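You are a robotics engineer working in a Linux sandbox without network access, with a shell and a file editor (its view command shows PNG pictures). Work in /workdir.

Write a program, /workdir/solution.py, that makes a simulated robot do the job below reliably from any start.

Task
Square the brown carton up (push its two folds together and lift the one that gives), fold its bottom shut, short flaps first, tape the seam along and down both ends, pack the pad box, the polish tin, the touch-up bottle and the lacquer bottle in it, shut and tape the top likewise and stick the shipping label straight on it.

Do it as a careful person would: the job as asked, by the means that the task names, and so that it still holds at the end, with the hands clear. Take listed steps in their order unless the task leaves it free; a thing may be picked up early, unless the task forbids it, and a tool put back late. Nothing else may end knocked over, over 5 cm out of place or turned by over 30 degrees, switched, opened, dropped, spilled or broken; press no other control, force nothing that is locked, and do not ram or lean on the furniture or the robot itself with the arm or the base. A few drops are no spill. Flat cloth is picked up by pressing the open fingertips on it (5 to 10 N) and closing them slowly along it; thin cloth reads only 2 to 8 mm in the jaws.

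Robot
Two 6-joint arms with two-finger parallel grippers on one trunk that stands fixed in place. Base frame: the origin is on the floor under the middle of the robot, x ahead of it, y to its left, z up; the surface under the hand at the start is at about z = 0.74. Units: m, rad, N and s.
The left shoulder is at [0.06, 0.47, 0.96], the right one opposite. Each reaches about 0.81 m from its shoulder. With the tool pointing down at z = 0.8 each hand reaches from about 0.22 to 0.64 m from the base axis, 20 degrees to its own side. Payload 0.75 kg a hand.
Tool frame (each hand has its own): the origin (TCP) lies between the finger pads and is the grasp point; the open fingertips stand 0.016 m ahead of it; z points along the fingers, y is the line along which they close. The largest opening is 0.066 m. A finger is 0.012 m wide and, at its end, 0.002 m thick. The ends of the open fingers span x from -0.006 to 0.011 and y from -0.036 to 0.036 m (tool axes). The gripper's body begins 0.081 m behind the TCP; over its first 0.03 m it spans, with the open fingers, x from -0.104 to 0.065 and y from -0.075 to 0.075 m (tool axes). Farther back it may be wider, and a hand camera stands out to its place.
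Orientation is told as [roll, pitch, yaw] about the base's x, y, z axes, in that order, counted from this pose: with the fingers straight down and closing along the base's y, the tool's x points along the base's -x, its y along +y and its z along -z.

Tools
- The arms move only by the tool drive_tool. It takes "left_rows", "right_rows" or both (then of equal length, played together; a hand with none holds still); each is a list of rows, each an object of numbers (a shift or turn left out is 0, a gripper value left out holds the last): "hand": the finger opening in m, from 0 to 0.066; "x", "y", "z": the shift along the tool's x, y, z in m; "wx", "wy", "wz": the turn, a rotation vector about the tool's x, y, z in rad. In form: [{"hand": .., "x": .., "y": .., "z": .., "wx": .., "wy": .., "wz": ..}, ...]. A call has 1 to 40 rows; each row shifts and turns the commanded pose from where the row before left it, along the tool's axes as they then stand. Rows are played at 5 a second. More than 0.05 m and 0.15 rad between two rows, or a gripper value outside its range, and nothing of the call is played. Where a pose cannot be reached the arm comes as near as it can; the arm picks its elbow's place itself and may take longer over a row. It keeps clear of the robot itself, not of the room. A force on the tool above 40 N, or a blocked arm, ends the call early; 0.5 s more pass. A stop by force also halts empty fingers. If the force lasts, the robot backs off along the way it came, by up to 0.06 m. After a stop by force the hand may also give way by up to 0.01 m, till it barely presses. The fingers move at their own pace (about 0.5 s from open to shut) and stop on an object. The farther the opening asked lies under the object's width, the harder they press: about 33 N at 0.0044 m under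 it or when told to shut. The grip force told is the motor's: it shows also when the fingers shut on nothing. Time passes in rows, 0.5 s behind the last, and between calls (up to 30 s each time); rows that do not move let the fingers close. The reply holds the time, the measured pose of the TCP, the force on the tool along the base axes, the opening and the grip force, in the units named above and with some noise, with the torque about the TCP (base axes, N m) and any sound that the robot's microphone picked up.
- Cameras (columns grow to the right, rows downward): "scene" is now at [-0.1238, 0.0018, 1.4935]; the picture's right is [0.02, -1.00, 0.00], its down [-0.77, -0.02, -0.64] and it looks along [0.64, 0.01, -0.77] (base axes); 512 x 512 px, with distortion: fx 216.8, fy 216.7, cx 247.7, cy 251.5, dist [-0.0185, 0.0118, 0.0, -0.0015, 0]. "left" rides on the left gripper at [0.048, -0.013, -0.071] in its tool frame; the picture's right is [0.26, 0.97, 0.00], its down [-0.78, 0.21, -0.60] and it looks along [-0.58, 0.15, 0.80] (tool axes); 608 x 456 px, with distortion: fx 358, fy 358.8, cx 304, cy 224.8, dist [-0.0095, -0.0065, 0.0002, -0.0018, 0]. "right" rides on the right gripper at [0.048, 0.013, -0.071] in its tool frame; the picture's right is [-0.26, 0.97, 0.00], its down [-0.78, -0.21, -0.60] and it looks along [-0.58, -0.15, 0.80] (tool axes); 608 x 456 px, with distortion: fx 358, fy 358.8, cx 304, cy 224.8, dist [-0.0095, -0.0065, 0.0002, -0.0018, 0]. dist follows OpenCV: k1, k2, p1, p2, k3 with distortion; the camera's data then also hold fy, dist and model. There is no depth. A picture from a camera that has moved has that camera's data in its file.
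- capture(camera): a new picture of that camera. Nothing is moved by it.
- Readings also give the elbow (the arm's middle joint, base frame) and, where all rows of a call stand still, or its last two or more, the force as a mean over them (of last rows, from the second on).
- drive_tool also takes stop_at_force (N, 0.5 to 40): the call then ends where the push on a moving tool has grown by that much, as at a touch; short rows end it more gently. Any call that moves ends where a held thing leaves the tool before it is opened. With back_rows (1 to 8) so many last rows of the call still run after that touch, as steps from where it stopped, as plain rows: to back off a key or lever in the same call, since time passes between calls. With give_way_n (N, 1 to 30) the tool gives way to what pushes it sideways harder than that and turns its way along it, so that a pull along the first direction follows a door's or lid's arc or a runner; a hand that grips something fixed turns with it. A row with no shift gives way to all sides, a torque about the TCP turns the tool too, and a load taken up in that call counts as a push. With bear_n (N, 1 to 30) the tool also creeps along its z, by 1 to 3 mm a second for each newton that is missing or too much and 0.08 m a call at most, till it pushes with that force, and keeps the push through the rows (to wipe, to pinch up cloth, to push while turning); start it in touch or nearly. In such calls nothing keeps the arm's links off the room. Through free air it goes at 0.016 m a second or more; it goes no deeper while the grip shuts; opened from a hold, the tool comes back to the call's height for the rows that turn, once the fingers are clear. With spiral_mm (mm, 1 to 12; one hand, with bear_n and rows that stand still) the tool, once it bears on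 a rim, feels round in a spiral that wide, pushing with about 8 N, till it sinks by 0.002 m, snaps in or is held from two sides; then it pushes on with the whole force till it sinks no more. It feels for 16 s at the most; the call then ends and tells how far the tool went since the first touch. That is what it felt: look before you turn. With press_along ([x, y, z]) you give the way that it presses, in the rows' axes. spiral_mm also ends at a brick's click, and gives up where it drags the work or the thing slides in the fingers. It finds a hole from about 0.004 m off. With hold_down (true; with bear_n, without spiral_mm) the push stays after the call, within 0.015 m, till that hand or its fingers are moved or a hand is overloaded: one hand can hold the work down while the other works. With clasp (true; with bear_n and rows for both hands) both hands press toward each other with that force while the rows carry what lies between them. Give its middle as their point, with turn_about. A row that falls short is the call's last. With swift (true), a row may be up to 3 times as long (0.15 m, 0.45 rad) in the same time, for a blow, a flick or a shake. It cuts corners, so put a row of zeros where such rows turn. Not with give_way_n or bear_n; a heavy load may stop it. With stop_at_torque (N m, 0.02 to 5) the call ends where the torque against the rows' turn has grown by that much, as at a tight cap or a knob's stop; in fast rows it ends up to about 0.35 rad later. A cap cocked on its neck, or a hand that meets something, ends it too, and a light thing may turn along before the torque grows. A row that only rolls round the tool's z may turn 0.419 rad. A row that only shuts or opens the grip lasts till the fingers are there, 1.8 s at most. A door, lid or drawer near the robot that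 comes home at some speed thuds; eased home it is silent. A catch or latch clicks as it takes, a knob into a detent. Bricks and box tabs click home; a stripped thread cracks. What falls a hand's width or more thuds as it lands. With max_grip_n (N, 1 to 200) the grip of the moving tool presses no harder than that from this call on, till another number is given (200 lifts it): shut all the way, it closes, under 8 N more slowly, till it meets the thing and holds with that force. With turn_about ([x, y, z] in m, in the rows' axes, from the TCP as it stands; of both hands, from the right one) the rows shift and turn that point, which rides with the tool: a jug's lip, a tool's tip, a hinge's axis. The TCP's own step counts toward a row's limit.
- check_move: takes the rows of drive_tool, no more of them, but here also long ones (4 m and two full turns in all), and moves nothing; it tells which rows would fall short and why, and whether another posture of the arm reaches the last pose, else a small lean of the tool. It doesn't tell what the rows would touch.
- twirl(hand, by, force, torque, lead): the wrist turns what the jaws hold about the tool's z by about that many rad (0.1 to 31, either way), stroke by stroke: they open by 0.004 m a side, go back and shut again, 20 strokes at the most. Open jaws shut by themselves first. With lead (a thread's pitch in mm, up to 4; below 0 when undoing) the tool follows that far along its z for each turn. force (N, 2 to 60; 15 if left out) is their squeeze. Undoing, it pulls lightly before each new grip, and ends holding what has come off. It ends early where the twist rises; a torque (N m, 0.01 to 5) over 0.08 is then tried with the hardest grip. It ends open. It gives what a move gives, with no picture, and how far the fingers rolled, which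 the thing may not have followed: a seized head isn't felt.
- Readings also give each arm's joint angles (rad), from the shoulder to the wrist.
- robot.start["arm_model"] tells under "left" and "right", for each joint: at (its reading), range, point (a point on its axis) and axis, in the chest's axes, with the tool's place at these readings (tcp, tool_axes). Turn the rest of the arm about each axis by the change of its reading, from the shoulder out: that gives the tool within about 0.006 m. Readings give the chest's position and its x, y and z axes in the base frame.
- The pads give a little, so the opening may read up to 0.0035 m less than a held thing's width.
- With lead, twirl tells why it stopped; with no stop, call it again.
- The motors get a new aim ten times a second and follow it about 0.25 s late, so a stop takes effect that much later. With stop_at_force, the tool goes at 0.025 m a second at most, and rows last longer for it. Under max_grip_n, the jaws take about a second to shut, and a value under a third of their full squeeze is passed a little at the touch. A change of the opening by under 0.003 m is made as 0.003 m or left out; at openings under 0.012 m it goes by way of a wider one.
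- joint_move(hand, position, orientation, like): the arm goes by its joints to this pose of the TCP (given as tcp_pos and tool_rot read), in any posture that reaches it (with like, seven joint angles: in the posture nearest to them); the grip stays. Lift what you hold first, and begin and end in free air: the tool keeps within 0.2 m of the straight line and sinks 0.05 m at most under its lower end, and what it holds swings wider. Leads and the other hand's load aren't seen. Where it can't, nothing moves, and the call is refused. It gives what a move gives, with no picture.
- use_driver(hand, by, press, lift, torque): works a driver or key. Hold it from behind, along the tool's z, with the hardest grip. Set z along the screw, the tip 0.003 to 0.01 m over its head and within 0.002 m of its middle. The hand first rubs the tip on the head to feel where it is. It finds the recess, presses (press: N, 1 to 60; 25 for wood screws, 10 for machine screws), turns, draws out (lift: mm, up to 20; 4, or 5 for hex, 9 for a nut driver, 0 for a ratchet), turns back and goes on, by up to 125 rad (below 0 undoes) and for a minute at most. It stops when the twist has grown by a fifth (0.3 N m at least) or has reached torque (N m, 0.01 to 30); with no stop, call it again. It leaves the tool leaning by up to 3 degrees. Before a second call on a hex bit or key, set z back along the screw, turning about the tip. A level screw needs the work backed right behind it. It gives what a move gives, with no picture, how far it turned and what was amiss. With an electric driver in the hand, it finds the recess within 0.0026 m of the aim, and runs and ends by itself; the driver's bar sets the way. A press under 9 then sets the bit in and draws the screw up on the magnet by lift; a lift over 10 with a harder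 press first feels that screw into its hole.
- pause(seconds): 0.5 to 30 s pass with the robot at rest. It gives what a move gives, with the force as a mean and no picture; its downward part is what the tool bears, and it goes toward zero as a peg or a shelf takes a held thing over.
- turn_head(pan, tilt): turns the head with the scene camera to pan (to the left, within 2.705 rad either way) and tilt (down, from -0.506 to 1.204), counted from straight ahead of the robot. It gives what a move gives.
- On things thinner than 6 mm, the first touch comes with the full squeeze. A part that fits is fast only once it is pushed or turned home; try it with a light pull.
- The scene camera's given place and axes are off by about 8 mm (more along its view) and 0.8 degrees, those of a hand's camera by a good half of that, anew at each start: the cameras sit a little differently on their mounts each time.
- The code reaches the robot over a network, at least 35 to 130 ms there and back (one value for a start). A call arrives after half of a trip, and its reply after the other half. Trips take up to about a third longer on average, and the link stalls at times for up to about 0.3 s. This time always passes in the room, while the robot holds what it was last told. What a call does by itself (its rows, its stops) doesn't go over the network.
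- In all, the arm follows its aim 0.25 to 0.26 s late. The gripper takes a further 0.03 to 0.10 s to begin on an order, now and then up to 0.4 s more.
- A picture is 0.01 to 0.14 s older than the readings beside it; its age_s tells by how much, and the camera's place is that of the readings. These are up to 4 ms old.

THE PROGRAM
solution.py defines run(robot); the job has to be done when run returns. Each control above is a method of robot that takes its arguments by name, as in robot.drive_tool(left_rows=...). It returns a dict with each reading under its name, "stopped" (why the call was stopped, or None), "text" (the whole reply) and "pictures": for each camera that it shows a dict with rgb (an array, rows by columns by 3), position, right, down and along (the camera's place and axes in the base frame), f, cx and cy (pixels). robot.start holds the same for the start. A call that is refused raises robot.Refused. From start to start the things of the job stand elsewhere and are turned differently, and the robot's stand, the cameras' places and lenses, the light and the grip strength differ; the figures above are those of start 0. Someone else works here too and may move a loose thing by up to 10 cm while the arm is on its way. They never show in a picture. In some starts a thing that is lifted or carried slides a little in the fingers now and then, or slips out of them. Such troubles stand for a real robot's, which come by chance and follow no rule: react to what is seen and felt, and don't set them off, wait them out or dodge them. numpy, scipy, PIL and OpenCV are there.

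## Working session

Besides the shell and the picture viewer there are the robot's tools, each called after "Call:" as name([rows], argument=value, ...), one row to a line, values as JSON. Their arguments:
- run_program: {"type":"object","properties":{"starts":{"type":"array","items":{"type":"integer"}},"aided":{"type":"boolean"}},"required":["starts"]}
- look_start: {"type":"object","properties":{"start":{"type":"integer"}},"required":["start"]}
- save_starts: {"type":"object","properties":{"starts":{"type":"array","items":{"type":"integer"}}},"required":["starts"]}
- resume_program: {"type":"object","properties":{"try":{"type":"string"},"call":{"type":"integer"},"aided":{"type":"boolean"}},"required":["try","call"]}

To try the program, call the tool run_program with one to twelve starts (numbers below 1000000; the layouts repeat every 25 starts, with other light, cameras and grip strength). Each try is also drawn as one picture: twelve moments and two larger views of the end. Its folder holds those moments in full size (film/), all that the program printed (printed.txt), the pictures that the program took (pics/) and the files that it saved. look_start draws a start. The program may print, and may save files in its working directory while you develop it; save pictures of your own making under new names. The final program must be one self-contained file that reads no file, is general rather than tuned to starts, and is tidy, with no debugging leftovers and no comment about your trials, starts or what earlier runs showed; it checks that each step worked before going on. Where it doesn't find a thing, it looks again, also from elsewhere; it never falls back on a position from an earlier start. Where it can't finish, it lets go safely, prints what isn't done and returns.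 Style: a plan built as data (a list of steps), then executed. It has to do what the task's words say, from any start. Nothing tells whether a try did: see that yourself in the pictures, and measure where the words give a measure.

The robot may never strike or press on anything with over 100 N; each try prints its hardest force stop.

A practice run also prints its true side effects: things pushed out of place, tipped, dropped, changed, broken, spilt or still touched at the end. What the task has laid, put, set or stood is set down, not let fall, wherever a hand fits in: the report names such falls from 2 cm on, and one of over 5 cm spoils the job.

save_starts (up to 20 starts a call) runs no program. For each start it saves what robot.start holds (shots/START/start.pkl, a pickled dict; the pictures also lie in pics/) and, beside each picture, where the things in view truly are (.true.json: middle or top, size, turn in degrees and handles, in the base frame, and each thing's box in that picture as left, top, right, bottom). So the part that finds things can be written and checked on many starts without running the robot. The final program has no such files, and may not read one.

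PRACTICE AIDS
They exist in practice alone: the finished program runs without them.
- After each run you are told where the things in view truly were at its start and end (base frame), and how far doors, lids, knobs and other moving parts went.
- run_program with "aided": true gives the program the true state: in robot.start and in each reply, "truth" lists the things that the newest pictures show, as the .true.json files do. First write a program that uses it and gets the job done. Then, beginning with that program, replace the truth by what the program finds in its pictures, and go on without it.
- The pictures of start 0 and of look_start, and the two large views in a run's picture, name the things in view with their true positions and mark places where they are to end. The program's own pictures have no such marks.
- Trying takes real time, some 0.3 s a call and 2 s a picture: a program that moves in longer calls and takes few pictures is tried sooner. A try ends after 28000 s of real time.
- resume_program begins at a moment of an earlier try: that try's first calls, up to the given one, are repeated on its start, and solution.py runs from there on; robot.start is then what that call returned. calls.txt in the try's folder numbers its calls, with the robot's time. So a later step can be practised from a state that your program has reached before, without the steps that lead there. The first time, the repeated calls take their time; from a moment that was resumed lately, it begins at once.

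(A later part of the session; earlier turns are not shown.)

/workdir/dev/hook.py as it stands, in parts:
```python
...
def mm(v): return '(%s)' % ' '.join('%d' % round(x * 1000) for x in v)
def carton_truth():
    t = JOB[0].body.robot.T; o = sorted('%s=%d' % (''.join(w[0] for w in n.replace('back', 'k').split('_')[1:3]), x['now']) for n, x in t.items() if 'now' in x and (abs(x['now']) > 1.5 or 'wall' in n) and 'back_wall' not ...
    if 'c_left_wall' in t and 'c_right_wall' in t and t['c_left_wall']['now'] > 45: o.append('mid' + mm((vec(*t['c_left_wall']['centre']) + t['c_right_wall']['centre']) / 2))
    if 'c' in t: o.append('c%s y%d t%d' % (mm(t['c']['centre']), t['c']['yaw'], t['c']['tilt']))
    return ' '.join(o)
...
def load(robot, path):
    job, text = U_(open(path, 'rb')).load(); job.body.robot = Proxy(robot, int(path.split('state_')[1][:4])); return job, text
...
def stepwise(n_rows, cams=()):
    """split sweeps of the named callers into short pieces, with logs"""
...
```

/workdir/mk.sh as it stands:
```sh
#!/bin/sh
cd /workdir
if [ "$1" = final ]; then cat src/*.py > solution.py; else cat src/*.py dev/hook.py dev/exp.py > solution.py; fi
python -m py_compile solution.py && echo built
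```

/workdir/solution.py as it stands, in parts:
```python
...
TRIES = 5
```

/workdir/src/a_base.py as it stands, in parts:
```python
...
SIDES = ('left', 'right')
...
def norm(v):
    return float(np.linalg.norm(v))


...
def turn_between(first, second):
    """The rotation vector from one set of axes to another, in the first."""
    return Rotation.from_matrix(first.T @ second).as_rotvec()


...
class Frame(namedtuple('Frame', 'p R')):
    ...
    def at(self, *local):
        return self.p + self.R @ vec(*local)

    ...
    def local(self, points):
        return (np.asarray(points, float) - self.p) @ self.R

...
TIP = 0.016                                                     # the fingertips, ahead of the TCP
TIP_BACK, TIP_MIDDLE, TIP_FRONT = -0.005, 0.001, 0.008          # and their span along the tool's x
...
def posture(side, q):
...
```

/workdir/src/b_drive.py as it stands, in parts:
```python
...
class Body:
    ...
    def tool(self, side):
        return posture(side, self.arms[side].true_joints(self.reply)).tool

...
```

```bash
cd /workdir && cat src/g_goods.py; f(){ sed -E 's/(fb|kb|lb|lw|rb|ft|kt|lt|rt)=(8[5-9]|9[0-2]) //g; s/op \([0-9 ]*\)//' | cut -c1-${1:-170}; }; echo ==== 17; awk '/^## pack the pad/{p=1} /^## pack the touch/{p=0} p' runs/081_start17/log.txt | grep -v -E 'fit '| f 200 | head -50
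```

```text
# ---------------------------------------------------------------- the goods

SQUEEZE = 12
PARKING = [(0.5, -0.49), (0.41, -0.55), (0.5, -0.61), (0.41, -0.67), (0.59, -0.55), (0.5, -0.72)]

# A good's place in the carton: along and across the seam, the floor's height there, and how the hand holds it.
Berth = namedtuple('Berth', 'along across floor facing style')


def hold_on(good, facing, lean, offset=0.0, roll=0, skew=0):
    """The tool in a good's frame: its bulky side toward `facing`, its pads `offset` along from the middle."""
    R = yawed(facing + skew) @ turn_about((1, 0, 0), roll) @ leaning(vec(1, 0, 0), lean)
    height = min(good.spans[0][2][1] - 0.009, 0.054)
    return Frame(heading(facing) * offset + UP * height - R @ vec(TIP_MIDDLE, 0, TIP - 0.007), R)


def hold_styles(good):
    """The leans and slants that a good may be taken with, the plainest first."""
    leans = (*range(10, 61, 10), -40, -50)
    if is_round(good):
        styles = itertools.product(leans, (0,), (0, -8, 8), (0,))
    else:
        styles = itertools.product((0, *leans), (0, -0.015, -0.025), (0, -8, 8, -16, 16), (0, -10, 10, -20, 20))
    return sorted(styles, key=lambda style: np.abs(style) @ (0.5, 800, 2.5, 2))


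def descent(side, way, height, slant=0.0):
    """Ways that come down to this one, leaning away from the shoulder where the reach needs it.

    With a slant they come from behind the fingers, so that the hand's camera has the goal in view.
    """
    def most_leeway(tool):
        return max(map(leeway, joint_choices(side, tool)), default=-1)

    wanted, sideways = min(0.2, most_leeway(way) - 0.005), np.cross(way.p - SHOULDER[side], UP)
    ways, lean, back = [way], 0, UP - slant * way.R[:, 2] * (1, 1, 0)
    for rise in height * np.linspace(0, 1, 6 + int(height / 0.015))[1:] ** 1.3:
        while most_leeway(high := Way(way.p + back * rise, turn_about(sideways, lean) @ way.R)) < wanted and lean < 40:
            lean += 2
        ways.insert(0, high)
    return ways


def opening_for(good):
    return min(WIDE, np.ptp(good.spans[0][1]) + 0.026)


def ease_of(job, side, good, tool):
    """How well an arm can come down to a tool pose, by its leeway and its gap to other things; or None."""
    if max(map(leeway, joint_choices(side, tool)), default=-1) < 0.035:
        return None
    ways = descent(side, Way(*tool), 0.06, 1)
    start, least = best_start(side, ways)
    if least < 0.03:
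        return None
    track = trace(side, ways, start)
    gap = min(job.body.room(side, q, opening_for(good), [good.name])[1:-1].min() for q in track[::-4])
    q = track[-1]
    balls = job.body.arms[side].balls(q, opening_for(good))
    over_table = balls[:, 2] - balls[:, 3] - TABLE
    if gap < 0.002 or abs(q[4]) < STRAIGHT or over_table[[0, 4]].min() < 0.002 or over_table[8:].min() < 0.005:
        return None
    return 3 * min(least, 0.2) + 15 * min(gap, 0.03) - 0.08 * abs(q[5]) - 0.05 * abs(q[3])


def easiest(job, side, good, options):
    """Of these frames and holds for a good, the pair that an arm manages best; or None."""
    rated = [(ease, option) for option in options if (ease := ease_of(job, side, good, option[0] * option[1]))]
    return max(rated, key=lambda pair: pair[0])[1] if rated else None


def hold_for(job, side, good, frame, style):
    option = easiest(job, side, good, [(frame, hold_on(good, facing, *style))
                                       for facing in range(0, 360, 5 if is_round(good) else 180)])
    return option and option[1]


def plan_carry(job, side, good, goals):
    """A hold that an arm can take a good with, and the first of the lists of goals that it can then set it on; or None."""
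    for style in hold_styles(good):
        hold = hold_for(job, side, good, job.places[good.name], style)
        for frames in goals if hold else ():
            option = easiest(job, side, good, [(frame, hold) for frame in frames])
            if option:
                return good, side, hold, option[0]
    return None


def parking_goals(job, good):
    """The free places beside the right arm; the pad box is to point to the shoulder, so that it is easily taken again."""
    goals = []
    for x, y in PARKING:
        if all(norm(job.places[other.name].p[:2] - (x, y)) > 0.09 for other in GOODS if other is not good):
            outward = azimuth_of(vec(x, y, 0) - SHOULDER['right'])
            turns = range(0, 360, 15) if is_round(good) else (0, -20, 20, 180, 160, 200)
            goals.append([level(x, y, TABLE, outward + angle) for angle in turns])
    return goals


def relay_goals(job, good):
    """Places on the flat carton from where the right arm can take a good on."""
    spots = [job.carton * level(x, y, FLAT_HEIGHT, 0) for x, y in ((0.02, -0.12), (0.07, -0.15), (-0.03, -0.1))]
    goals = [[spot * level(0, 0, 0, angle) for angle in range(0, 360, 15)] for spot in spots]
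    return [[frame for frame in frames if is_round(good) or hold_for(job, 'right', good, frame, (30,))] for frames in goals]


def pick_good(job, good, side, hold):
    body, (length, width, height) = job.body, np.ptp(good.spans[0], axis=1)
    ways = descent(side, Way(*(job.places[good.name] * hold)), 0.06, 1)
    body.travel({side: [ways[0]._replace(opening=WIDE)] + ways[1:]})
    ways = descent(side, Way(*(confirm(job, good, side) * hold)), 0.06, 1)
    body.follow({side: [way._replace(opening=opening_for(good)) for way in ways[:4]]})
    body.settle(side)
    body.follow({side: ways[4:]})
    body.grip(side, 0.0, max_grip_n=SQUEEZE)
    body.wait(0.5)
    require(-0.007 < body.opening(side) - width < 0.012, f'the fingers missed the {good.name}')
    del body.things[good.name]
    job.held[side] = good, hold
    body.arms[side].load = Load(np.array([[*hold.local(UP * height / 2), norm((length, height)) / 2]]))
    body.arms[side].opening = width
    body.follow({side: descent(side, ways[-1], 0.05)[-2::-1]})


def set_good(job, side, frame, height, slant=1):
    """Sets down what a hand holds, from that height, and goes back up."""
    body, (good, hold) = job.body, job.held[side]
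    ways = descent(side, raised(Way(*(frame * hold)), 0.002), height)
    body.travel({side: ways}, step=0.025)
    middle = len(ways) // 3
    body.follow({side: ways[1:middle]})
    body.settle(side)
    require(body.opening(side) > 0.012, f'the {good.name} has slipped out')
    body.follow({side: ways[middle:]})
    body.arms[side].load = EMPTY
    body.grip(side, min(WIDE, body.opening(side) + 0.014), max_grip_n=200)
    del job.held[side]
    job.note(good, frame)
    body.follow({side: descent(side, ways[-1], height, slant)[-2::-1]})


def carry(job, good, side, hold, goal):
    if abs(job.body.arms[OTHER[side]].way.p[1]) < 0.35:
        job.body.rest(OTHER[side])
    pick_good(job, good, side, hold)
    set_good(job, side, goal, 0.06)
    job.body.grip(side, WIDE)
    confirm(job, good, side)


def is_parked(job, good):
    frame = job.places[good.name]
    return good.name in job.sure and frame.is_upright and frame.p[1] < PARKING[0][1] + 0.03


def plan_parking(job, goods):
    """The next carry for one of these goods. What the right arm cannot reach, the left one hands on by way of the flat carton."""
    plans = itertools.chain((plan_carry(job, 'right', good, parking_goals(job, good)) for good in goods),
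                            (plan_carry(job, 'left', good, relay_goals(job, good)) for good in goods
                             if job.opened == 2 and not job.is_on_carton(job.places[good.name].p)))
    plan = next(filter(None, plans), None)
    require(plan, f'the {goods[0].name} is out of reach')
    return plan


def set_goods_aside(job):
    """Clears the middle of the table."""
    for good in GOODS:
        if good.name not in job.sure:
            find(job, good)
    while waiting := [good for good in GOODS if not is_parked(job, good)]:
        waiting.sort(key=lambda good: norm(job.places[good.name].p - SHOULDER['right']))
        carry(job, *plan_parking(job, waiting))


def are_goods_aside(job):
    return all(is_parked(job, good) for good in GOODS)


def pack(job, good, berth):
    """Stands a good on the carton's floor, clear of where the flaps will swing."""
    body = job.body
    if not hold_for(job, 'right', good, find(job, good), berth.style):
        carry(job, *plan_parking(job, [good]))
    hold = hold_for(job, 'right', good, job.places[good.name], berth.style)
    require(hold, f'the {good.name} is out of reach')
    look(job)
    body.rest('left')
    box = job.carton
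    goal = box * level(berth.along, berth.across, TABLE + berth.floor - box.p[2], berth.facing - azimuth_of(-hold.R[:, 0]))
    pick_good(job, good, 'right', hold)
    body.travel({'right': descent('right', Way(*(goal * hold)), 0.197)}, step=0.025)
    confirm_carton(job)
    set_good(job, 'right', goal, 0.195, slant=0)
    del body.things[good.name]


def is_packed(job, good):
    """Looks where the good was set down; failing that, on the table and then all over the carton's floor."""
    def is_inside(frame):
        return (np.abs(floor.local(frame.p)[:2]) < (LENGTH / 2, WIDTH / 2)).all()

    floor, last = job.carton * level(0, 0, TABLE + 0.006 - job.carton.p[2], 0), job.places[good.name]
    if is_inside(last) and measure(good, [job.eyes.peer('right', last.at(*good.spot), -UP, 0.3)], last, 0.02):
        return True
    found = locate(job, good)
    if found and not is_inside(found):
        return False
    job.body.things.pop(good.name, None)
    for slant in (0, 0.25, -0.25):
        views = [job.eyes.peer('right', floor.p, floor.R[:, 1] * slant - UP, 0.3)]
        for along in (-0.06, 0, 0.06):
            near = floor * level(along, 0, 0, 0)
            if (measure(good, views, near, 0.055, good.turns)
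                    or (good in BOTTLES and measure(good, views, near * TOPPLED, 0.055, range(0, 360, 12)))):
                return True
    return False


==== 17
## pack the pad box #546 c153 t=1056
   meas #552 c155 inspect<locate pad box sup 0.87 seen 136 (409 -670 740) y169 err (-15 -5 0) y-1.2 tilt 0
   LOOK #557 c158 (346 -5 842) y43.0 [ 92   1 -47   1 -50] | true ft=-49 kt=-47 mid(351 -2 792) c(402 -53 792) y-136 t90
   MOVED #559-560 pad_box [0.424, -0.664, 0.754] 171.0 -> [0.4, -0.592, 0.754] 168.0 tilt 0 wait<confirm<pick_good
   meas #561 c159 confirm<pick_good pad box sup 0.00 seen 113 None guess off (9 -78 0) tilt 0
   FAIL #561 c159 the pad box is not where it was @ pack>pick_good>confirm
   LET GO #561 c159 t=1084
   meas #569 c161 inspect<locate pad box sup 0.17 seen 149 None guess off (9 -78 0) tilt 0
   hunt #576 c164 pad box (385 -589) y160 | true (400 -592 740) y168
   meas #582 c166 inspect<locate pad box sup 0.76 seen 135 (386 -596 740) y166 err (-14 -4 0) y-1.2 tilt 0
   FAIL check #582 c166
   meas #588 c168 inspect<locate pad box sup 0.90 seen 135 (386 -597 740) y166 err (-14 -5 0) y-1.4 tilt 0
   LOOK #593 c171 (346 -5 842) y43.0 [ 92   1 -47   2 -50] | true ft=-49 kt=-47 mid(351 -2 792) c(402 -53 792) y-136 t90
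   meas #597 c172 confirm<pick_good pad box sup 0.98 seen 108 (387 -596 740) y166 err (-13 -4 0) y-1.3 tilt 0
   MOVED #613-614 c [0.402, -0.053, 0.792] -136.0 -> [0.422, -0.031, 0.792] -136.0 tilt 90 set_good<pack<action
   meas #619 c174 is_packed<action pad box sup 1.00 seen 58 (374 27 747) y-137 err (-4 -4 3) y-1.6 tilt 4
## pack the polish tin #619 c174 t=1182
   meas #625 c176 inspect<locate polish tin sup 0.77 seen 103 (499 -491 740) y0 err (-12 -5 0) y0.0 tilt 0
   LOOK #630 c179 (366 15 842) y42.6 [ 92   1 -47   1 -49] | true ft=-49 kt=-47 mid(370 18 792) c(422 -32 792) y-136 t90
   meas #634 c180 confirm<pick_good polish tin sup 0.83 seen 92 (499 -491 740) y0 err (-12 -5 0) y0.0 tilt 0
   MOVED #648-649 c [0.422, -0.032, 0.792] -136.0 -> [0.425, -0.029, 0.792] -136.0 tilt 90 set_good<pack<action
   meas #654 c182 is_packed<action polish tin sup 0.63 seen 41 (341 -7 747) y27 err (-4 -3 3) y0.0 tilt 46
```

```bash
cd /workdir && sed -n 600,618p runs/081_start17/calls.txt | cut -c1-160; grep -h -E 'MOVED #[0-9-]+ c .*(set_good|pack)' runs/081_start*/log.txt | cut -c1-170; for d in runs/081_start*; do echo ${d##*start} $(grep -E 'is_packed' $d/log.txt | sed -E 's/.*action //; s/sup.*err//' | tr '\n' '|' | cut -c1-220); done; sed -n 1,60p dev/sim.py
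```

```text
600 1144.7 s drive_tool
601 1145.7 s drive_tool
602 1147.5 s drive_tool
603 1149.8 s drive_tool
604 1150.9 s pause
605 1153.6 s drive_tool
606 1161.8 s drive_tool
607 1163.0 s pause
608 1163.1 s capture
609 1163.9 s drive_tool
610 1165.5 s drive_tool
611 1166.5 s drive_tool
612 1167.5 s drive_tool
613 1168.5 s drive_tool
614 1171.7 s drive_tool
615 1173.2 s drive_tool
616 1177.4 s drive_tool
617 1181.0 s drive_tool
618 1182.2 s pause
   MOVED #613-614 c [0.402, -0.053, 0.792] -136.0 -> [0.422, -0.031, 0.792] -136.0 tilt 90 set_good<pack<action
   MOVED #648-649 c [0.422, -0.032, 0.792] -136.0 -> [0.425, -0.029, 0.792] -136.0 tilt 90 set_good<pack<action
0 pad box (2 -2 0) y-0.4 tilt 0|polish tin (1 -2 0) y0.0 tilt 0|touch-up bottle (3 -2 1) y0.0 tilt 0|lacquer bottle (0 -2 1) y0.0 tilt 0|
10
11 pad box (-2 1 0) y0.7 tilt 0|polish tin (0 2 4) y0.0 tilt 8|touch-up bottle (-1 0 1) y0.0 tilt 0|lacquer bottle (-1 2 1) y0.0 tilt 0|
13 pad box (2 2 0) y0.4 tilt 0|polish tin (1 4 0) y0.0 tilt 0|touch-up bottle (3 3 1) y0.0 tilt 0|lacquer bottle (1 3 1) y0.0 tilt 0|
16 pad box (2 5 0) y-0.1 tilt 0|polish tin (4 5 0) y0.0 tilt 0|touch-up bottle (4 4 1) y0.0 tilt 0|lacquer bottle (4 5 1) y0.0 tilt 0|
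17 pad box (-4 -4 3) y-1.6 tilt 4|polish tin (-4 -3 3) y0.0 tilt 46|touch-up bottle (-4 -3 1) y0.0 tilt 0|lacquer bottle (-5 -4 1) y0.0 tilt 0|
21 pad box (0 -1 0) y0.8 tilt 0|polish tin (-1 -1 0) y0.0 tilt 0|touch-up bottle (-1 -3 1) y0.0 tilt 0|lacquer bottle (0 -1 1) y0.0 tilt 0|
22 pad box (-1 0 0) y0.9 tilt 0|polish tin (0 1 0) y0.0 tilt 0|touch-up bottle (-2 0 1) y0.0 tilt 0|lacquer bottle (-1 0 1) y0.0 tilt 0|
3 pad box (-4 0 0) y-1.0 tilt 0|polish tin (-5 1 0) y0.0 tilt 0|touch-up bottle (-3 -1 1) y0.0 tilt 0|lacquer bottle (-5 0 1) y0.0 tilt 0|
5
8 pad box (-3 5 0) y0.1 tilt 0|polish tin (-2 6 4) y0.0 tilt 8|touch-up bottle (-4 3 1) y0.0 tilt 0|lacquer bottle (-3 6 1) y0.0 tilt 0|
9 pad box (-1 2 0) y0.2 tilt 0|polish tin (0 2 0) y0.0 tilt 0|touch-up bottle (-1 2 1) y0.0 tilt 0|lacquer bottle (0 3 1) y0.0 tilt 0|
# offline logic test: fake kinematic robot, vision replaced by the truth; reports failures and least gaps per step
import glob,sys,pickle,time,traceback
for f in sorted(glob.glob('/workdir/src/*.py')): exec(compile(open(f).read(),f,'exec'))
exec(open('/workdir/dev/lay.py').read().split("if __name__")[0])
s_=open('/workdir/dev/off.py').read(); exec(s_[s_.index('class Fake'):])
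np.set_printoptions(suppress=True,linewidth=200,precision=3)
LEAF=pickle.load(open('/workdir/dev/leaf.pkl','rb'))
def simulate(n):
    o=lay(n); F=Fake(startof(n)); job=Job(F); b=job.body; out=[]
    T={g.name:level(*o[g.name]['centre'][:2],TABLE,o[g.name]['yaw']) for g in GOODS}
    x=o.get('red tape gun',dict(centre=[.474,.363,.769],yaw=9)); T[GUN.name]=level(*x['centre'],x['yaw'])*level(.1415,-.0505,0,0)
    x=o['shipping label']; T['label']=level(*x['centre'],x['yaw']+90)
    yaw=o['brown carton inside']['yaw']+90; p=vec(*o['brown carton back wall']['centre'])+heading(yaw+90)*.14; T['carton']=level(p[0],p[1],TABLE,yaw)
    G=globals(); G.update(ORIG)
    class V: frame=None
    Eyes.snap=lambda s,c:V(); Eyes.calibrate=lambda s,v,sh,f:(f,.9)
    G['hunt']=lambda job,th,v,**k:[T[th.name]]; G['shows_tape']=lambda *a:True
    G['measure']=lambda th,v,g,*a:T[th.name] if norm(T[th.name].p-g.p)<.03 else g
    def lac(job,shape_for,gs,sp): watch(job,job.carton.place(corners_of(shape_for(*gs[0])).mean(0))); return vec(*gs[0])
    G['look_at_carton']=lac
    G['fit']=lambda v,m,g,*a:Fit(vec(*g),.9,100,0)
    def sg(job,side,frame,h,**k): T[job.held[side][0].name]=frame; ORIG['set_good'](job,side,frame,h,**k); F.held[side]=0
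    G['set_good']=sg
    def pg(job,good,side,hold): F.held[side]=good.spans[0][1][1]*2; ORIG['pick_good'](job,good,side,hold)
    G['pick_good']=pg
    def ca(job,good,side,hold,goal): info.append('%s:%s%d'%(good.name[:3],side[0],np.degrees(np.arccos(-hold.R[2,2])))); ORIG['carry'](job,good,side,hold,goal)
    G['carry']=ca
    def tg(job): F.held['left']=.02; ORIG['take_gun'](job); F.held['left']=0
    G['take_gun']=tg
    def pp(job,l): r=ORIG['plan_pinch'](job,l); info.append('pinch%d/%d'%r); return r
    G['plan_pinch']=pp
    class S(list):
        def __contains__(s,x): return True
    b.sounds=S(); worst={}; info=[]
    leaf=block(level(*LEAF[n][0],LEAF[n][1])*Frame(ZERO,turn_about((0,1,0),27)),(0,.01),(-.21,.21),(0,.297)) if n not in (5,6,13) else block(Frame(vec(.7,0,.74),turn_about((0,1,0),27)),(0,.01),(-.3,.3),(0,.297))
    play=Body.play
    def spy(tracks,**k):
        L=max(map(len,tracks.values())); fn=sys._getframe(2).f_code.co_name
        for i in range(0,L,2):
            balls={s:b.arms[s].balls(*((tracks[s][min(i,len(tracks[s])-1)][:2]) if s in tracks else ())) for s in SIDES}
            names=['deck','foot','foot','post','leaf']+[k for k,bs in b.things.items() if k not in('carton','backdrop','unknown') for _ in bs]; blocks=FIXTURES[1:]+[leaf]+[x for k,bs in b.things.items() if k not in('carton','backdrop','unknown') for x in bs]
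            for s in tracks:
                for nm,g in list(zip(names,gaps_to_blocks(balls[s],blocks)))+[('arm',gap_between(*balls.values()))]:
                    if nm=='foot' or (nm=='label' and b.arms[s].load.balls.size==4) or (nm in (x.name for x in GOODS) and fn in('pick_good','set_good','carry')) or (nm==GUN.name and fn in('take_gun','put_gun_back','glide')) or (nm=='label' and fn=='peel_label'): continue
                    key=(cur[0],s[0],nm[:6])
                    if VERB and g<LIM: print(key,fn,i,L,round(g*1e3),posture(s,tracks[s][min(i,len(tracks[s])-1)][0]).tool.p)
                    if g<worst.get(key,LIM): worst[key]=g
        play(b,tracks,**k)
    b.play=spy; cur=['']; t0=time.time()
    for i,st in enumerate(PLAN):
        cur[0]='%d%s'%(i,getattr(st.action,'func',st.action).__name__[:10])
        try: st.action(job); require(st.check(job),'check')
        except Failure as f:
            out.append('FAIL %s: %s @%s'%(cur[0],f,'>'.join('%s:%d'%(x.name,x.lineno) for x in traceback.extract_tb(sys.exc_info()[2])[1:-1]))); break
    return '%2d t=%d cpu=%d %s %s | %s'%(n,F.t,time.time()-t0,' '.join(info),' '.join(out),' '.join('%s/%s/%s=%d'%(*k,v*1e3) for k,v in worst.items()))
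LIM=.004; import os; VERB=os.environ.get('VERB')
ORIG={k:globals()[k] for k in('set_good','pick_good','carry','take_gun','plan_pinch')}
if __name__=='__main__':
    from multiprocessing import Pool
    with Pool(2,maxtasksperchild=1) as p:
```

```bash
cd /workdir && export OMP_NUM_THREADS=1 OPENBLAS_NUM_THREADS=1 && cat > /tmp/a.py <<'E'
exec(open('dev/vo.py').read())
for st in (3,0,8,13,17,21):
    L=pickle.load(open('runs/081_start%d/lags.pkl'%st,'rb'))
    for side in SIDES:
        rows=[(l['n'],posture(side,l['read']).tool.p-posture(side,l['q']).tool.p,turn_between(posture(side,l['q']).tool.R,posture(side,l['read']).tool.R)) for l in L if l['side']==side and norm(l['force'])==0 and l['mass']==0 and l['who'].startswith('wait')]
        out=[]
        for a in range(0,1200,150):
            r=[x for x in rows if a<=x[0]<a+150]
            if r: out.append('%s'%' '.join('%d'%round(v) for v in np.median([x[1] for x in r],0)*1e3))
        print(st,side[0],' | '.join(out))
L=pickle.load(open('runs/081_start3/lags.pkl','rb'))
print([(l['n'],l['who'][:12],int(1e3*(posture('right',l['read']).tool.p-posture('right',l['q']).tool.p)[1])) for l in L if l['side']=='right' and l['who'].startswith('wait') and 560<l['n']<940][::3])
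E
python3 /tmp/a.py; grep -E '^##|   > ' runs/081_start3/log.txt | grep -v heard | cut -c1-200
```

```text
3 l -1 -1 1 | 0 0 0 | 0 0 1 | -1 0 0 | -2 1 0 | -4 1 -3 | -1 1 -1 | -2 2 0
3 r 0 1 1 | -1 1 0 | 0 0 0 | 0 -2 0 | 1 -3 -2 | 0 -5 -3 | -4 -8 -5 | -5 -8 -4
0 l 0 0 2 | -2 1 2 | -1 0 0 | -2 1 -3 | -1 1 -1 | -1 1 1
0 r -1 0 2 | 1 0 1 | 1 1 1 | 0 1 1 | 0 2 3 | -1 0 1
8 l 0 1 1 | 0 0 1 | 0 0 1 | 1 1 1 | 0 2 1
8 r 0 0 0 | 0 0 1 | 0 0 1 | 0 -2 2 | 1 -1 2
13 l 0 0 1 | -2 0 1 | 0 0 1 | -2 0 1 | -3 1 1 | -2 1 1
13 r 0 0 0 | 0 1 1 | -1 0 2 | 0 1 1 | 0 1 2 | 0 0 1
17 l -1 1 0 | -1 1 -1 | 0 -1 1 | -1 -1 1 | -2 1 2 | -2 2 2 | 0 -1 -1
17 r 0 0 1 | 0 0 -2 | 0 -1 1 | 0 -1 -1 | 1 -2 0 | 2 0 2 | 3 -2 3
21 l 0 0 0 | -1 0 0 | 0 1 0 | 0 0 -1 | -1 1 -1 | -1 1 -1 | -2 4 -2
21 r 0 0 0 | 0 0 0 | -1 0 0 | -1 0 1 | 2 0 1 | 1 0 0 | 2 -1 0
[(561, 'wait<peer', -2), (575, 'wait<take_gu', -2), (585, 'wait<confirm', -2), (636, 'wait<confirm', -2), (655, 'wait<watch', -1), (672, 'wait<confirm', -3), (689, 'wait<watch', -2), (707, 'wait<watch', -3), (718, 'wait<watch', -2), (735, 'wait<confirm', -5), (752, 'wait<peer', -5), (769, 'wait<pick_go', 1), (786, 'wait<peer', -3), (798, 'wait<confirm', -2), (820, 'wait<peer', -4), (829, 'wait<watch', -5), (846, 'wait<confirm', -6), (869, 'wait<bend_fl', -1), (886, 'wait<bend_fl', -3), (904, 'wait<bend_fl', 1), (916, 'wait<peer', -7), (928, 'wait<take_gu', -7)]
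## find the carton and calibrate on it #0 c0 t=0
## find the other things #80 c25 t=118
## set the goods aside #124 c40 t=201
## square the carton up #271 c54 t=457
## stand it up #327 c72 t=578
## spread the bottom's long flaps #354 c78 t=633
## fold the bottom's short flaps #382 c90 t=679
## fold the bottom's long flaps #416 c102 t=766
## tape the bottom #434 c108 t=802
## turn it over #634 c153 t=1232
## spread the top's long flaps #658 c165 t=1285
## pack the pad box #710 c189 t=1375
## pack the polish tin #747 c197 t=1441
## pack the touch-up bottle #784 c205 t=1501
## pack the lacquer bottle #821 c213 t=1565
## fold the top's short flaps #858 c221 t=1631
## fold the top's long flaps #892 c233 t=1725
## tape the top #910 c239 t=1761
## stick the label on #1107 c274 t=2167
```

```bash
cd /workdir && cat src/h_label.py src/d_flat.py
```

```text
# ---------------------------------------------------------------- the label

PINCH = 0.017 - LABEL_LENGTH / 2        # where along the label the fingertips hold it
LABEL_SPOT = level(0, -0.02, CARD, 180)  # its place on the lid: along the seam, and over the tape's edge


def pinch_pose(label, skew):
    """The left fingers over and under the label's near end, pitched down."""
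    def pose(_, ahead, height, pitch, opening):
        axes = label.R @ yawed(skew)
        R = axes_from(axes[:, 0] * cos(pitch) - UP * sin(pitch), -axes[:, 1])
        return fingertips_at(label.at(PINCH + ahead, 0, height), R, opening=opening)
    return pose


def peeling_keys(pitch):
    return ([(-0.05, 0.03, pitch, 0.03), (-0.03, 0, pitch, 0.03)], [(-0.03, 0, pitch, 0.03), (0, 0, pitch, 0.03)],
            [(0, 0, pitch, 0), (-0.002, 0.02, pitch, 0), (0.01, 0.06, pitch, 0), (0, 0.13, pitch, 0)])


def plan_pinch(job, label):
    """The flattest pitch and the least skew with which the left hand gets at the label."""
    for pitch, skew in sorted(itertools.product((25, 32, 39, 46), (0, -12, 12, -24, 24)), key=lambda o: o[0] + abs(o[1])):
        ways = ways_through('left', pinch_pose(label, skew), sum(peeling_keys(pitch), []))
        start, least = best_start('left', ways)
        if least > 0.08 and all(job.body.room('left', q, 0.03, [LABEL.name]).min() > 0.008
                                for q in trace('left', ways, start)[::6]):
            return pitch, skew
    raise Failure('the label is out of reach')


def peel_label(job):
    """Takes the label off its feeder."""
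    body, label = job.body, find(job, LABEL)
    pitch, skew = job.pinch = plan_pinch(job, label)
    pose, (near, pinch, peel) = pinch_pose(label, skew), peeling_keys(pitch)
    body.approach(['left'], pose, near, pinch, peel)
    body.sweep(['left'], pose, near)
    body.settle('left')
    body.sweep(['left'], pose, pinch, step=0.005)
    body.grip('left', 0.0)
    body.wait(0.5)
    hold = label.inverse * body.tool('left')
    job.held['left'] = LABEL, hold
    body.arms['left'].load = Load(np.array([[*hold.local(ZERO), 0.055]]))
    body.sweep(['left'], pose, peel, step=0.004)


def measure_label(job):
    """How the label in the left hand is shifted and turned from where it was meant to be."""
    meant, pinch = job.body.tool('left') * job.held['left'][1].inverse, Frame(vec(PINCH, 0, 0), np.eye(3))

    def model(values):
        drooping = pinch * Frame(ZERO, turn_about((0, 1, 0), values[3])) * pinch.inverse
        return placed(meant * drooping * level(*values[:2], 0, values[2]), label_shape()), [view.frame for view in views]

    for direction in ((0.3, 0.6, -1), (0.6, 0.3, -1), (0, 0.8, -1)):
        views = [job.eyes.peer('right', meant.p, vec(*direction), 0.27), job.eyes.snap('scene')]
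        result = fit(views, model, (0, 0, 0, 12), (0.004, 0.004, 8, 10), (0.02, 0.012, 0.006, 0.003, 0.002))
        if result.support > 0.4:
            return level(*result.values[:2], 0, result.values[2])
    forget_held(job, 'left')
    raise Failure('the label has not come along')


def smoothing_pose(spot):
    """The right hand's fingertips on the label where it lies."""
    def pose(_, along, height, push):
        return fingertips_at(spot.at(along, 0, height), leaning(-spot.R[:, 0], 30), TIP_FRONT, 0.04, -UP * push)
    return pose


def lay_label(job):
    """Lays the label on the lid, far end first; the right hand holds that down while the left lets go, then smooths it."""
    body, spot, pitch, skew = job.body, job.carton * LABEL_SPOT, job.pinch[0] + 10, job.pinch[1]
    near = [(0.018, 0.1, pitch, 0), (0.018, 0.06, pitch, 0)]
    lay = [near[-1], (0.018, 0.048, pitch, 0), (0.009, 0.035, pitch, 0), (0.004, 0.02, pitch, 0), (0.001, 0.008, pitch, 0)]
    leave = [(0.001, 0.008, pitch, 0.008), (-0.03, 0.012, pitch, 0.008), (-0.06, 0.05, pitch, 0.008)]
    hold = [(0.035, 0.05, 0), (0.035, 0.012, 0), (0.035, 0, 0), (0.035, 0, 8)]
    approach_carton(job, pinch_pose(spot, skew), near, lay, leave, sides=['left'])
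    pinch, smooth = pinch_pose(spot * measure_label(job).inverse, skew), smoothing_pose(spot)
    body.sweep(['left'], pinch, near)
    body.settle('left')
    body.sweep(['left'], pinch, lay, step=0.004)
    body.arms['left'].load = EMPTY
    body.approach(['right'], smooth, hold)
    body.sweep(['right'], smooth, hold, step=0.005)
    body.grip('left', 0.008)
    del job.held['left']
    body.sweep(['left'], pinch, leave, step=0.004)
    body.rest('left')
    presses = hold[-1:]
    for before, along in itertools.pairwise(np.linspace(0.035, -0.04, 6)):
        presses += [(before, 0, 0), (before, 0.012, 0), (along, 0.012, 0), (along, 0, 0), (along, 0, 10), (along, 0, 10)]
    body.sweep(['right'], smooth, presses + [(-0.04, 0, 0), (-0.04, 0.05, 0)])


def stick_label(job):
    if 'left' not in job.held:
        slide_box(job, LABEL_SITE, 0.015, 8)
        job.body.rest('right')
        peel_label(job)
    lay_label(job)


def is_labelled(job):
    look(job)
    if 'left' in job.held:
        return False
    spot = job.carton * LABEL_SPOT
    sightings = (measure(LABEL._replace(shape=label_shape()), watch(job, spot.p), spot, 0.03, range(-30, 31, 5)) for _ in range(2))
    return any(found and abs(wrap(found.yaw - spot.yaw)) < 8 for found in sightings)


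def put_label_back(job):
    pose, (near, pinch, peel) = pinch_pose(job.places[LABEL.name], job.pinch[1]), peeling_keys(job.pinch[0])
    job.body.approach(['left'], pose, peel[::-1], near[::-1])
    job.body.sweep(['left'], pose, peel[::-1], step=0.004)
    forget_held(job, 'left')
    job.body.sweep(['left'], pose, pinch[::-1] + near[:1])


# ---------------------------------------------------------------- the flat carton
# Its frame lies on the table under the middle of its lowest wall, with x along the folds and y toward the left fold.

SQUARING_SITE = Site(level(0.36, -0.04, TABLE, 0), (0.05, 0.24, 0.03, 0.06), 0.06)
CRACKING_HEIGHTS = -0.0012, -0.0025, 0.0003       # of the right fingertip over the fold's hinge, to be tried in turn


def note_lying(job):
    shift = WIDTH * cos(job.opened)
    job.body.things['carton'] = [block(job.carton, (-HEIGHT / 2 - FLAP, HEIGHT / 2 + FLAP),
                                       (-LENGTH / 2 - max(shift, 0) - CARD, LENGTH / 2 - min(shift, 0) + CARD),
                                       (0, WIDTH * sin(job.opened) + 2 * CARD))]


def look_at_lying(job):
    job.opened, = look_at_carton(job, lying_shape, [[job.opened], [2], [14], [30], [50], [70], [90]], [12])
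    job.opened = job.opened if job.opened > 6 else 2
    note_lying(job)


def is_near(frame, goal, distance, angle):
    return norm((frame.p - goal.p)[:2]) < distance and abs(wrap(frame.yaw - goal.yaw)) < angle


def drag_pose(start):
    """The open fingertips on top of the flat carton; they turn along with it."""
    def pose(side, x, y, yaw, height, push):
        flat = level(x, y, TABLE, yaw)
        spot = flat.at(0.02, 0.025, 0.008 + height) if side == 'left' else flat.at(0, -0.17, 0.011 + height)
        toward = INWARD[side] * heading(90 + yaw - 0.7 * max(start.yaw, 0))
        return fingertips_at(spot, leaning(toward, 20), TIP_FRONT, WIDE, -UP * push)
    return pose


def drag_carton(job, distance, angle):
    """Draws the lying carton, pressed flat, to where both hands can work on it."""
    goal = place_at(job, SQUARING_SITE)
    for _ in range(3):
        if is_near(job.carton, goal, distance, angle):
            return
        here, there = (vec(*frame.p[:2], frame.yaw) for frame in (job.carton, goal))
        there[:2] += unit((there - here)[:2]) * 0.008       # the hands lag
        high = 0.04 + WIDTH * sin(job.opened)
        keys = [(*here, high, 0), (*here, 0.01, 0), (*here, 0, 0), (*here, 0, 7),
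                (*there, 0, 7), (*there, 0, 0), (*there, 0.01, 0), (*there, high, 0)]
        pose = drag_pose(job.carton)
        approach_carton(job, pose, keys)
        job.body.sweep(SIDES, pose, keys)
        job.carton = goal
        note_lying(job)
        look_at_lying(job)
    require(is_near(job.carton, goal, 2 * distance, 2 * angle), 'the carton does not come along')


def left_stop(flat, lift, angle, gap, push, down):
    """The left hand's open fingertips on the table, along the left fold; the hand leans away as the wall rises."""
    lean, inward = np.interp(angle, (35, 70, 91), (10, 45, 53)), -flat.R[:, 1]
    point = flat.at(0, LENGTH / 2 + CARD + gap, lift + 0.012 * sin(lean))
    return fingertips_at(point, leaning(inward, lean), TIP_BACK, WIDE, inward * push - UP * down)


def right_hook(flat, lift, angle, outside, tilt, opening, push, down):
    """The right hand's outer fingertip, at `outside` and `lift` from the right fold's hinge."""
    R = flat.R @ turn_about((1, 0, 0), tilt) @ HAND_DOWN
    point = flat.at(0, -LENGTH / 2 - WIDTH * cos(angle) - outside, CARD + WIDTH * sin(angle) + lift)
    return fingertips_at(point + R[:, 1] * opening / 2, R, opening=opening, force=flat.R[:, 1] * push - UP * down)


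def cracking_pose(flat, errors, height):
    """The hands either side of the flat carton, the right fingertip at `height` over the hinge.

    The carton is opened by `angle`. The hands stand off by `gap` and `rise`, and push with `share` of their force.
    """
    def pose(side, angle, gap, rise, share):
        push, lift = share * np.interp(angle, (2, 10, 20, 35), (22, 22, 16, 11)), rise + errors[side]
        if side == 'left':
            return left_stop(flat, lift, angle, gap, push, 2 * min(push, 4))
        return right_hook(flat, lift + height, angle, gap + CARD, 22, 0.05, push, share * min(angle / 8, 1.5))
    return pose


def opening_pose(flat, errors):
    """The right hand's outer finger hooked under the lifted fold; near square, its inner one bears on the top wall."""
    def pose(side, angle, gap, rise, share):
        def by_angle(*values):
            return np.interp(angle, (10, 20, 45, 65, 80, 90, 105, 120, 135), values)

        push, lift = share * by_angle(12, 10, 6, 4.5, 3, 2, 1, 0, 0), rise + errors[side]
        if side == 'left':
            return left_stop(flat, lift, angle, gap, push, 0.7 * push)
        outside, tilt = by_angle(2, 2, 2.4, 2, 2, 3, 5.5, 8.5, 11) / 1000, by_angle(22, 20, 16, 13, 11, 11, 11, 11, 11)
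        opening, down = 0.048 + outside, share * by_angle(0, 1, 1.5, 3, 13, 16, 15, 9, 5)
        return right_hook(flat, lift + CARD - opening * sin(11), angle, gap + outside, tilt, opening, push, down)
    return pose


def feel_table(job, pose):
    """Sets both hands' fingertips on the table beside the folds, to learn how high each hand finds it."""
    def lowered(side, height):
        way = pose(side, 2, 0.015, 0, 0)
        tips = way.p + [(x, y * way.opening / 2, TIP) for x in (TIP_BACK, TIP_FRONT) for y in (-1, 1)] @ way.R.T
        return raised(way, TABLE + height - tips[:, 2].min())

    body = job.body
    body.sweep(SIDES, lowered, [(0.01,), (-0.004,)], step=0.003)
    job.table_errors.update({side: body.miss(side)[2] - 0.004 for side in SIDES})
    body.sweep(SIDES, lowered, [(-0.004,), (0.008,)], step=0.003)


def come_to_folds(job, pose, angle, last):
    body = job.body
    approach_carton(job, pose, [(angle, 0.015, 0.06, 0), (angle, 0, 0, 0), (last, 0, 0, 0)])
    body.sweep(SIDES, pose, [(angle, 0.015, 0.06, 0), (angle, 0.015, 0.012, 0)])
    body.settle(*SIDES)


def push_folds(body, pose, angle):
    for gap in (0.012, 0):
        body.glide({side: pose(side, angle, gap, 0.002 * (side == 'left'), 0) for side in SIDES}, step=0.003)
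    body.sweep(SIDES, pose, [(angle, 0, 0, 0), (angle, 0, 0, 0.1), (angle, 0, 0, 1)])


def crack_carton(job, height):
    """Pushes the folds together hard and lifts the right one a little, so that it stays off the table."""
    body, pose = job.body, cracking_pose(job.carton, job.table_errors, height)
    come_to_folds(job, pose, 2, 32)
    feel_table(job, pose)
    push_folds(body, pose, 2)
    body.sweep(SIDES, pose, [(2, 0, 0, 1), (10, 0, 0, 1)], step=0.003)
    body.sweep(SIDES, pose, [(10, 0, 0, 1), (32, 0, 0, 1)], step=0.006)
    body.wait(5)
    body.sweep(SIDES, pose, [(32, 0, 0, 1), (20, 0, 0, 0.3), (9, 0.001, 0, 0), (9, 0.02, 0.008, 0), (9, 0.02, 0.06, 0)], step=0.007)
    job.opened = 14
    note_lying(job)


def open_carton(job):
    """Lifts the right fold over and holds it beyond square, so that the carton springs back to square."""
    body, errors, angle = job.body, dict(job.table_errors), job.opened
    pose, upright = opening_pose(job.carton, errors), (91, 0, 0, 1)
    come_to_folds(job, pose, angle, 91)
    push_folds(body, pose, angle)
    body.sweep(SIDES, pose, [(angle, 0, 0, 1), upright], step=0.006)
    errors['right'] += np.clip(body.miss('right')[2], -0.004, 0.004)        # so that it bears as hard as it is meant to
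    body.sweep(['right'], pose, [upright, upright])
    body.wait(3)
    body.sweep(['left'], pose, [upright, (91, 0, 0, 0), (91, 0.012, 0.02, 0), (91, 0.05, 0.075, 0), (91, 0.12, 0.1, 0)],
               step=0.015)
    body.sweep(['right'], pose, [upright, (135, 0, 0, 1)], step=0.007)
    body.wait(25)
    body.sweep(['right'], pose, [(135, 0, 0, 1), (105, 0, 0, 0.6), (92, 0, 0.002, 0), (85, 0.008, 0.02, 0), (85, 0.03, 0.06, 0)],
               step=0.007)
    job.opened = 90
    note_lying(job)


def square_carton(job):
    if job.opened < 60:
        drag_carton(job, *((0.028, 9) if job.attempt else (0.014, 5)))
    if job.opened == 2:
        crack_carton(job, CRACKING_HEIGHTS[job.attempt % len(CRACKING_HEIGHTS)])
        look_at_lying(job)
        require(job.opened > 2, 'the fold does not give')
    open_carton(job)


def is_square(job):
    look(job)
    return job.opened > 78


def stand_carton_up(job):
    """Rolls the squared carton onto its top flaps."""
    start = job.carton * level(0, -WIDTH / 2 * cos(job.opened), 0, 90)
    x, y, _ = place_at(job, SQUARING_SITE).p
    end = x + 0.027, y, 0.86, 90, 100
    roll_box(job, (*start.p[:2], 0.84, start.yaw, 10), end, 0.93)
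    job.carton, job.stands = level(x + 0.004, y, TABLE + HEIGHT + FLAP + 0.0005, 90), True
    set_box_down(job, end, 0.93)


def is_standing(job):
    look(job)
    return job.stands
```

```bash
cd /workdir && cp -r src src_081 && cat > dev/exp.py <<'E'
RESUME=(81,10,314); TRIES=1; UNTIL="spread the bottom's long flaps"
SPLIT=['bend_flaps']
def ex():
    job=JOB[0]; b=job.body; T=b.robot.T; o=[]
    for s,k in (('left','c_front_bottom_flap'),('right','c_back_bottom_flap')):
        tip=b.tool(s).at(TIP_MIDDLE,0,TIP); o.append('%s tip %s F%s'%(s[0],mm(job.carton.local(tip)),np.round(job.carton.R.T@b.reply[s+'_ft_force']).astype(int)))
    return carton_truth()+' '+' '.join(o)
EXTRA[0]=ex
stepwise(3,('scene',))
E
./mk.sh
```

```text
built
```

Call:
resume_program(try="081_start10", call=314, aided=true)

```text
start 10: the program ran to its end; ended at 634 s after 61 calls; force stops 0; side effects: none; picture: runs/082_start10/film.png
truly, at the start (base frame, m): pad box middle [0.396, -0.124, 0.754], turned 180.0 degrees; brown carton inside top [0.318, 0.145, 0.813], turned -90.0 degrees; polish tin middle [0.572, 0.136, 0.753], turned -1.0 degrees; touch-up bottle middle [0.575, -0.301, 0.777], turned 51.0 degrees; lacquer bottle middle [0.537, -0.132, 0.777], turned -23.0 degrees; shipping label middle [0.576, 0.24, 0.815], turned -90.0 degrees; brown carton back wall middle [0.363, 0.005, 0.751], turned to 178.0 degrees (shut 90.0, open 0.0); brown carton back bottom flap middle [0.277, 0.005, 0.751], turned to 0.0 degrees (shut 90.0, open 0.0); brown carton back top flap middle [0.449, 0.005, 0.751], turned to 0.0 degrees (shut 90.0, open 0.0); brown carton front bottom flap middle [0.277, 0.145, 0.742], turned to 0.0 degrees (shut 90.0, open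 0.0); brown carton left wall middle [0.363, 0.175, 0.748], turned to 2.0 degrees (shut 90.0, open 0.0); brown carton front top flap middle [0.449, 0.145, 0.742], turned to 0.0 degrees (shut 90.0, open 0.0); brown carton left bottom flap middle [0.281, 0.175, 0.748], turned to 0.0 degrees (shut 90.0, open 0.0); brown carton left top flap middle [0.445, 0.175, 0.748], turned to 0.0 degrees (shut 90.0, open 0.0)
truly, at the end (base frame, m): brown carton middle [0.285, 0.078, 0.861], turned -138.0 degrees; pad box middle [0.499, -0.49, 0.754], turned 18.0 degrees; brown carton inside top [0.333, 0.025, 0.906], turned -138.0 degrees; polish tin middle [0.405, -0.669, 0.753], turned -152.0 degrees; touch-up bottle middle [0.408, -0.549, 0.777], turned 22.0 degrees; lacquer bottle middle [0.494, -0.611, 0.777], turned -70.0 degrees; shipping label middle [0.576, 0.24, 0.815], turned -90.0 degrees; brown carton front bottom flap middle [0.276, 0.089, 0.945], turned to -23.4 degrees (shut 90.0, open 0.0); brown carton right bottom flap middle [0.254, -0.045, 0.944], turned to -0.0 degrees (shut 90.0, open 0.0); brown carton back bottom flap middle [0.39, -0.049, 0.941], turned to -36.7 degrees (shut 90.0, open 0.0); brown carton left bottom flap middle [0.407, 0.09, 0.944], turned to 0.0 degrees (shut 90.0, open 0.0); brown carton right wall middle [0.254, -0.045, 0.861], turned to 87.2 degrees (shut 90.0, open 0.0); brown carton back wall middle [0.375, -0.033, 0.861], turned to 92.8 degrees (shut 90.0, open 0.0); brown carton left wall middle [0.407, 0.09, 0.861], turned to 87.2 degrees (shut 90.0, open 0.0); brown carton right top flap middle [0.254, -0.045, 0.779], turned to -0.0 degrees (shut 90.0, open 0.0); brown carton front top flap middle [0.286, 0.078, 0.775], turned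 to 1.1 degrees (shut 90.0, open 0.0)
truly, parts that move: brown carton back wall turns from 90 (shut) to 0 (open) degrees: 178 at the start, 45 to 178 on the way, 92.8 at the end; brown carton back bottom flap turns from 90 (shut) to 0 (open) degrees: 0 at the start, -81.3 to 0 on the way, -36.7 at the end; brown carton back top flap turns from 90 (shut) to 0 (open) degrees: 0 at the start, -1.6 to 1.2 on the way, -0.3 at the end; brown carton front bottom flap turns from 90 (shut) to 0 (open) degrees: 0 at the start, -51.1 to 0.2 on the way, -23.4 at the end; brown carton left wall turns from 90 (shut) to 0 (open) degrees: 2 at the start, 2 to 135 on the way, 87.2 at the end; brown carton front top flap turns from 90 (shut) to 0 (open) degrees: 0 at the start, 0 to 10.3 on the way, 1.1 at the end; brown carton left bottom flap turns from 90 (shut) to 0 (open) degrees: 0 at the start, 0 to 0 on the way, 0 at the end; brown carton left top flap turns from 90 (shut) to 0 (open) degrees: 0 at the start, 0 to 0.3 on the way, 0.3 at the end
done
```

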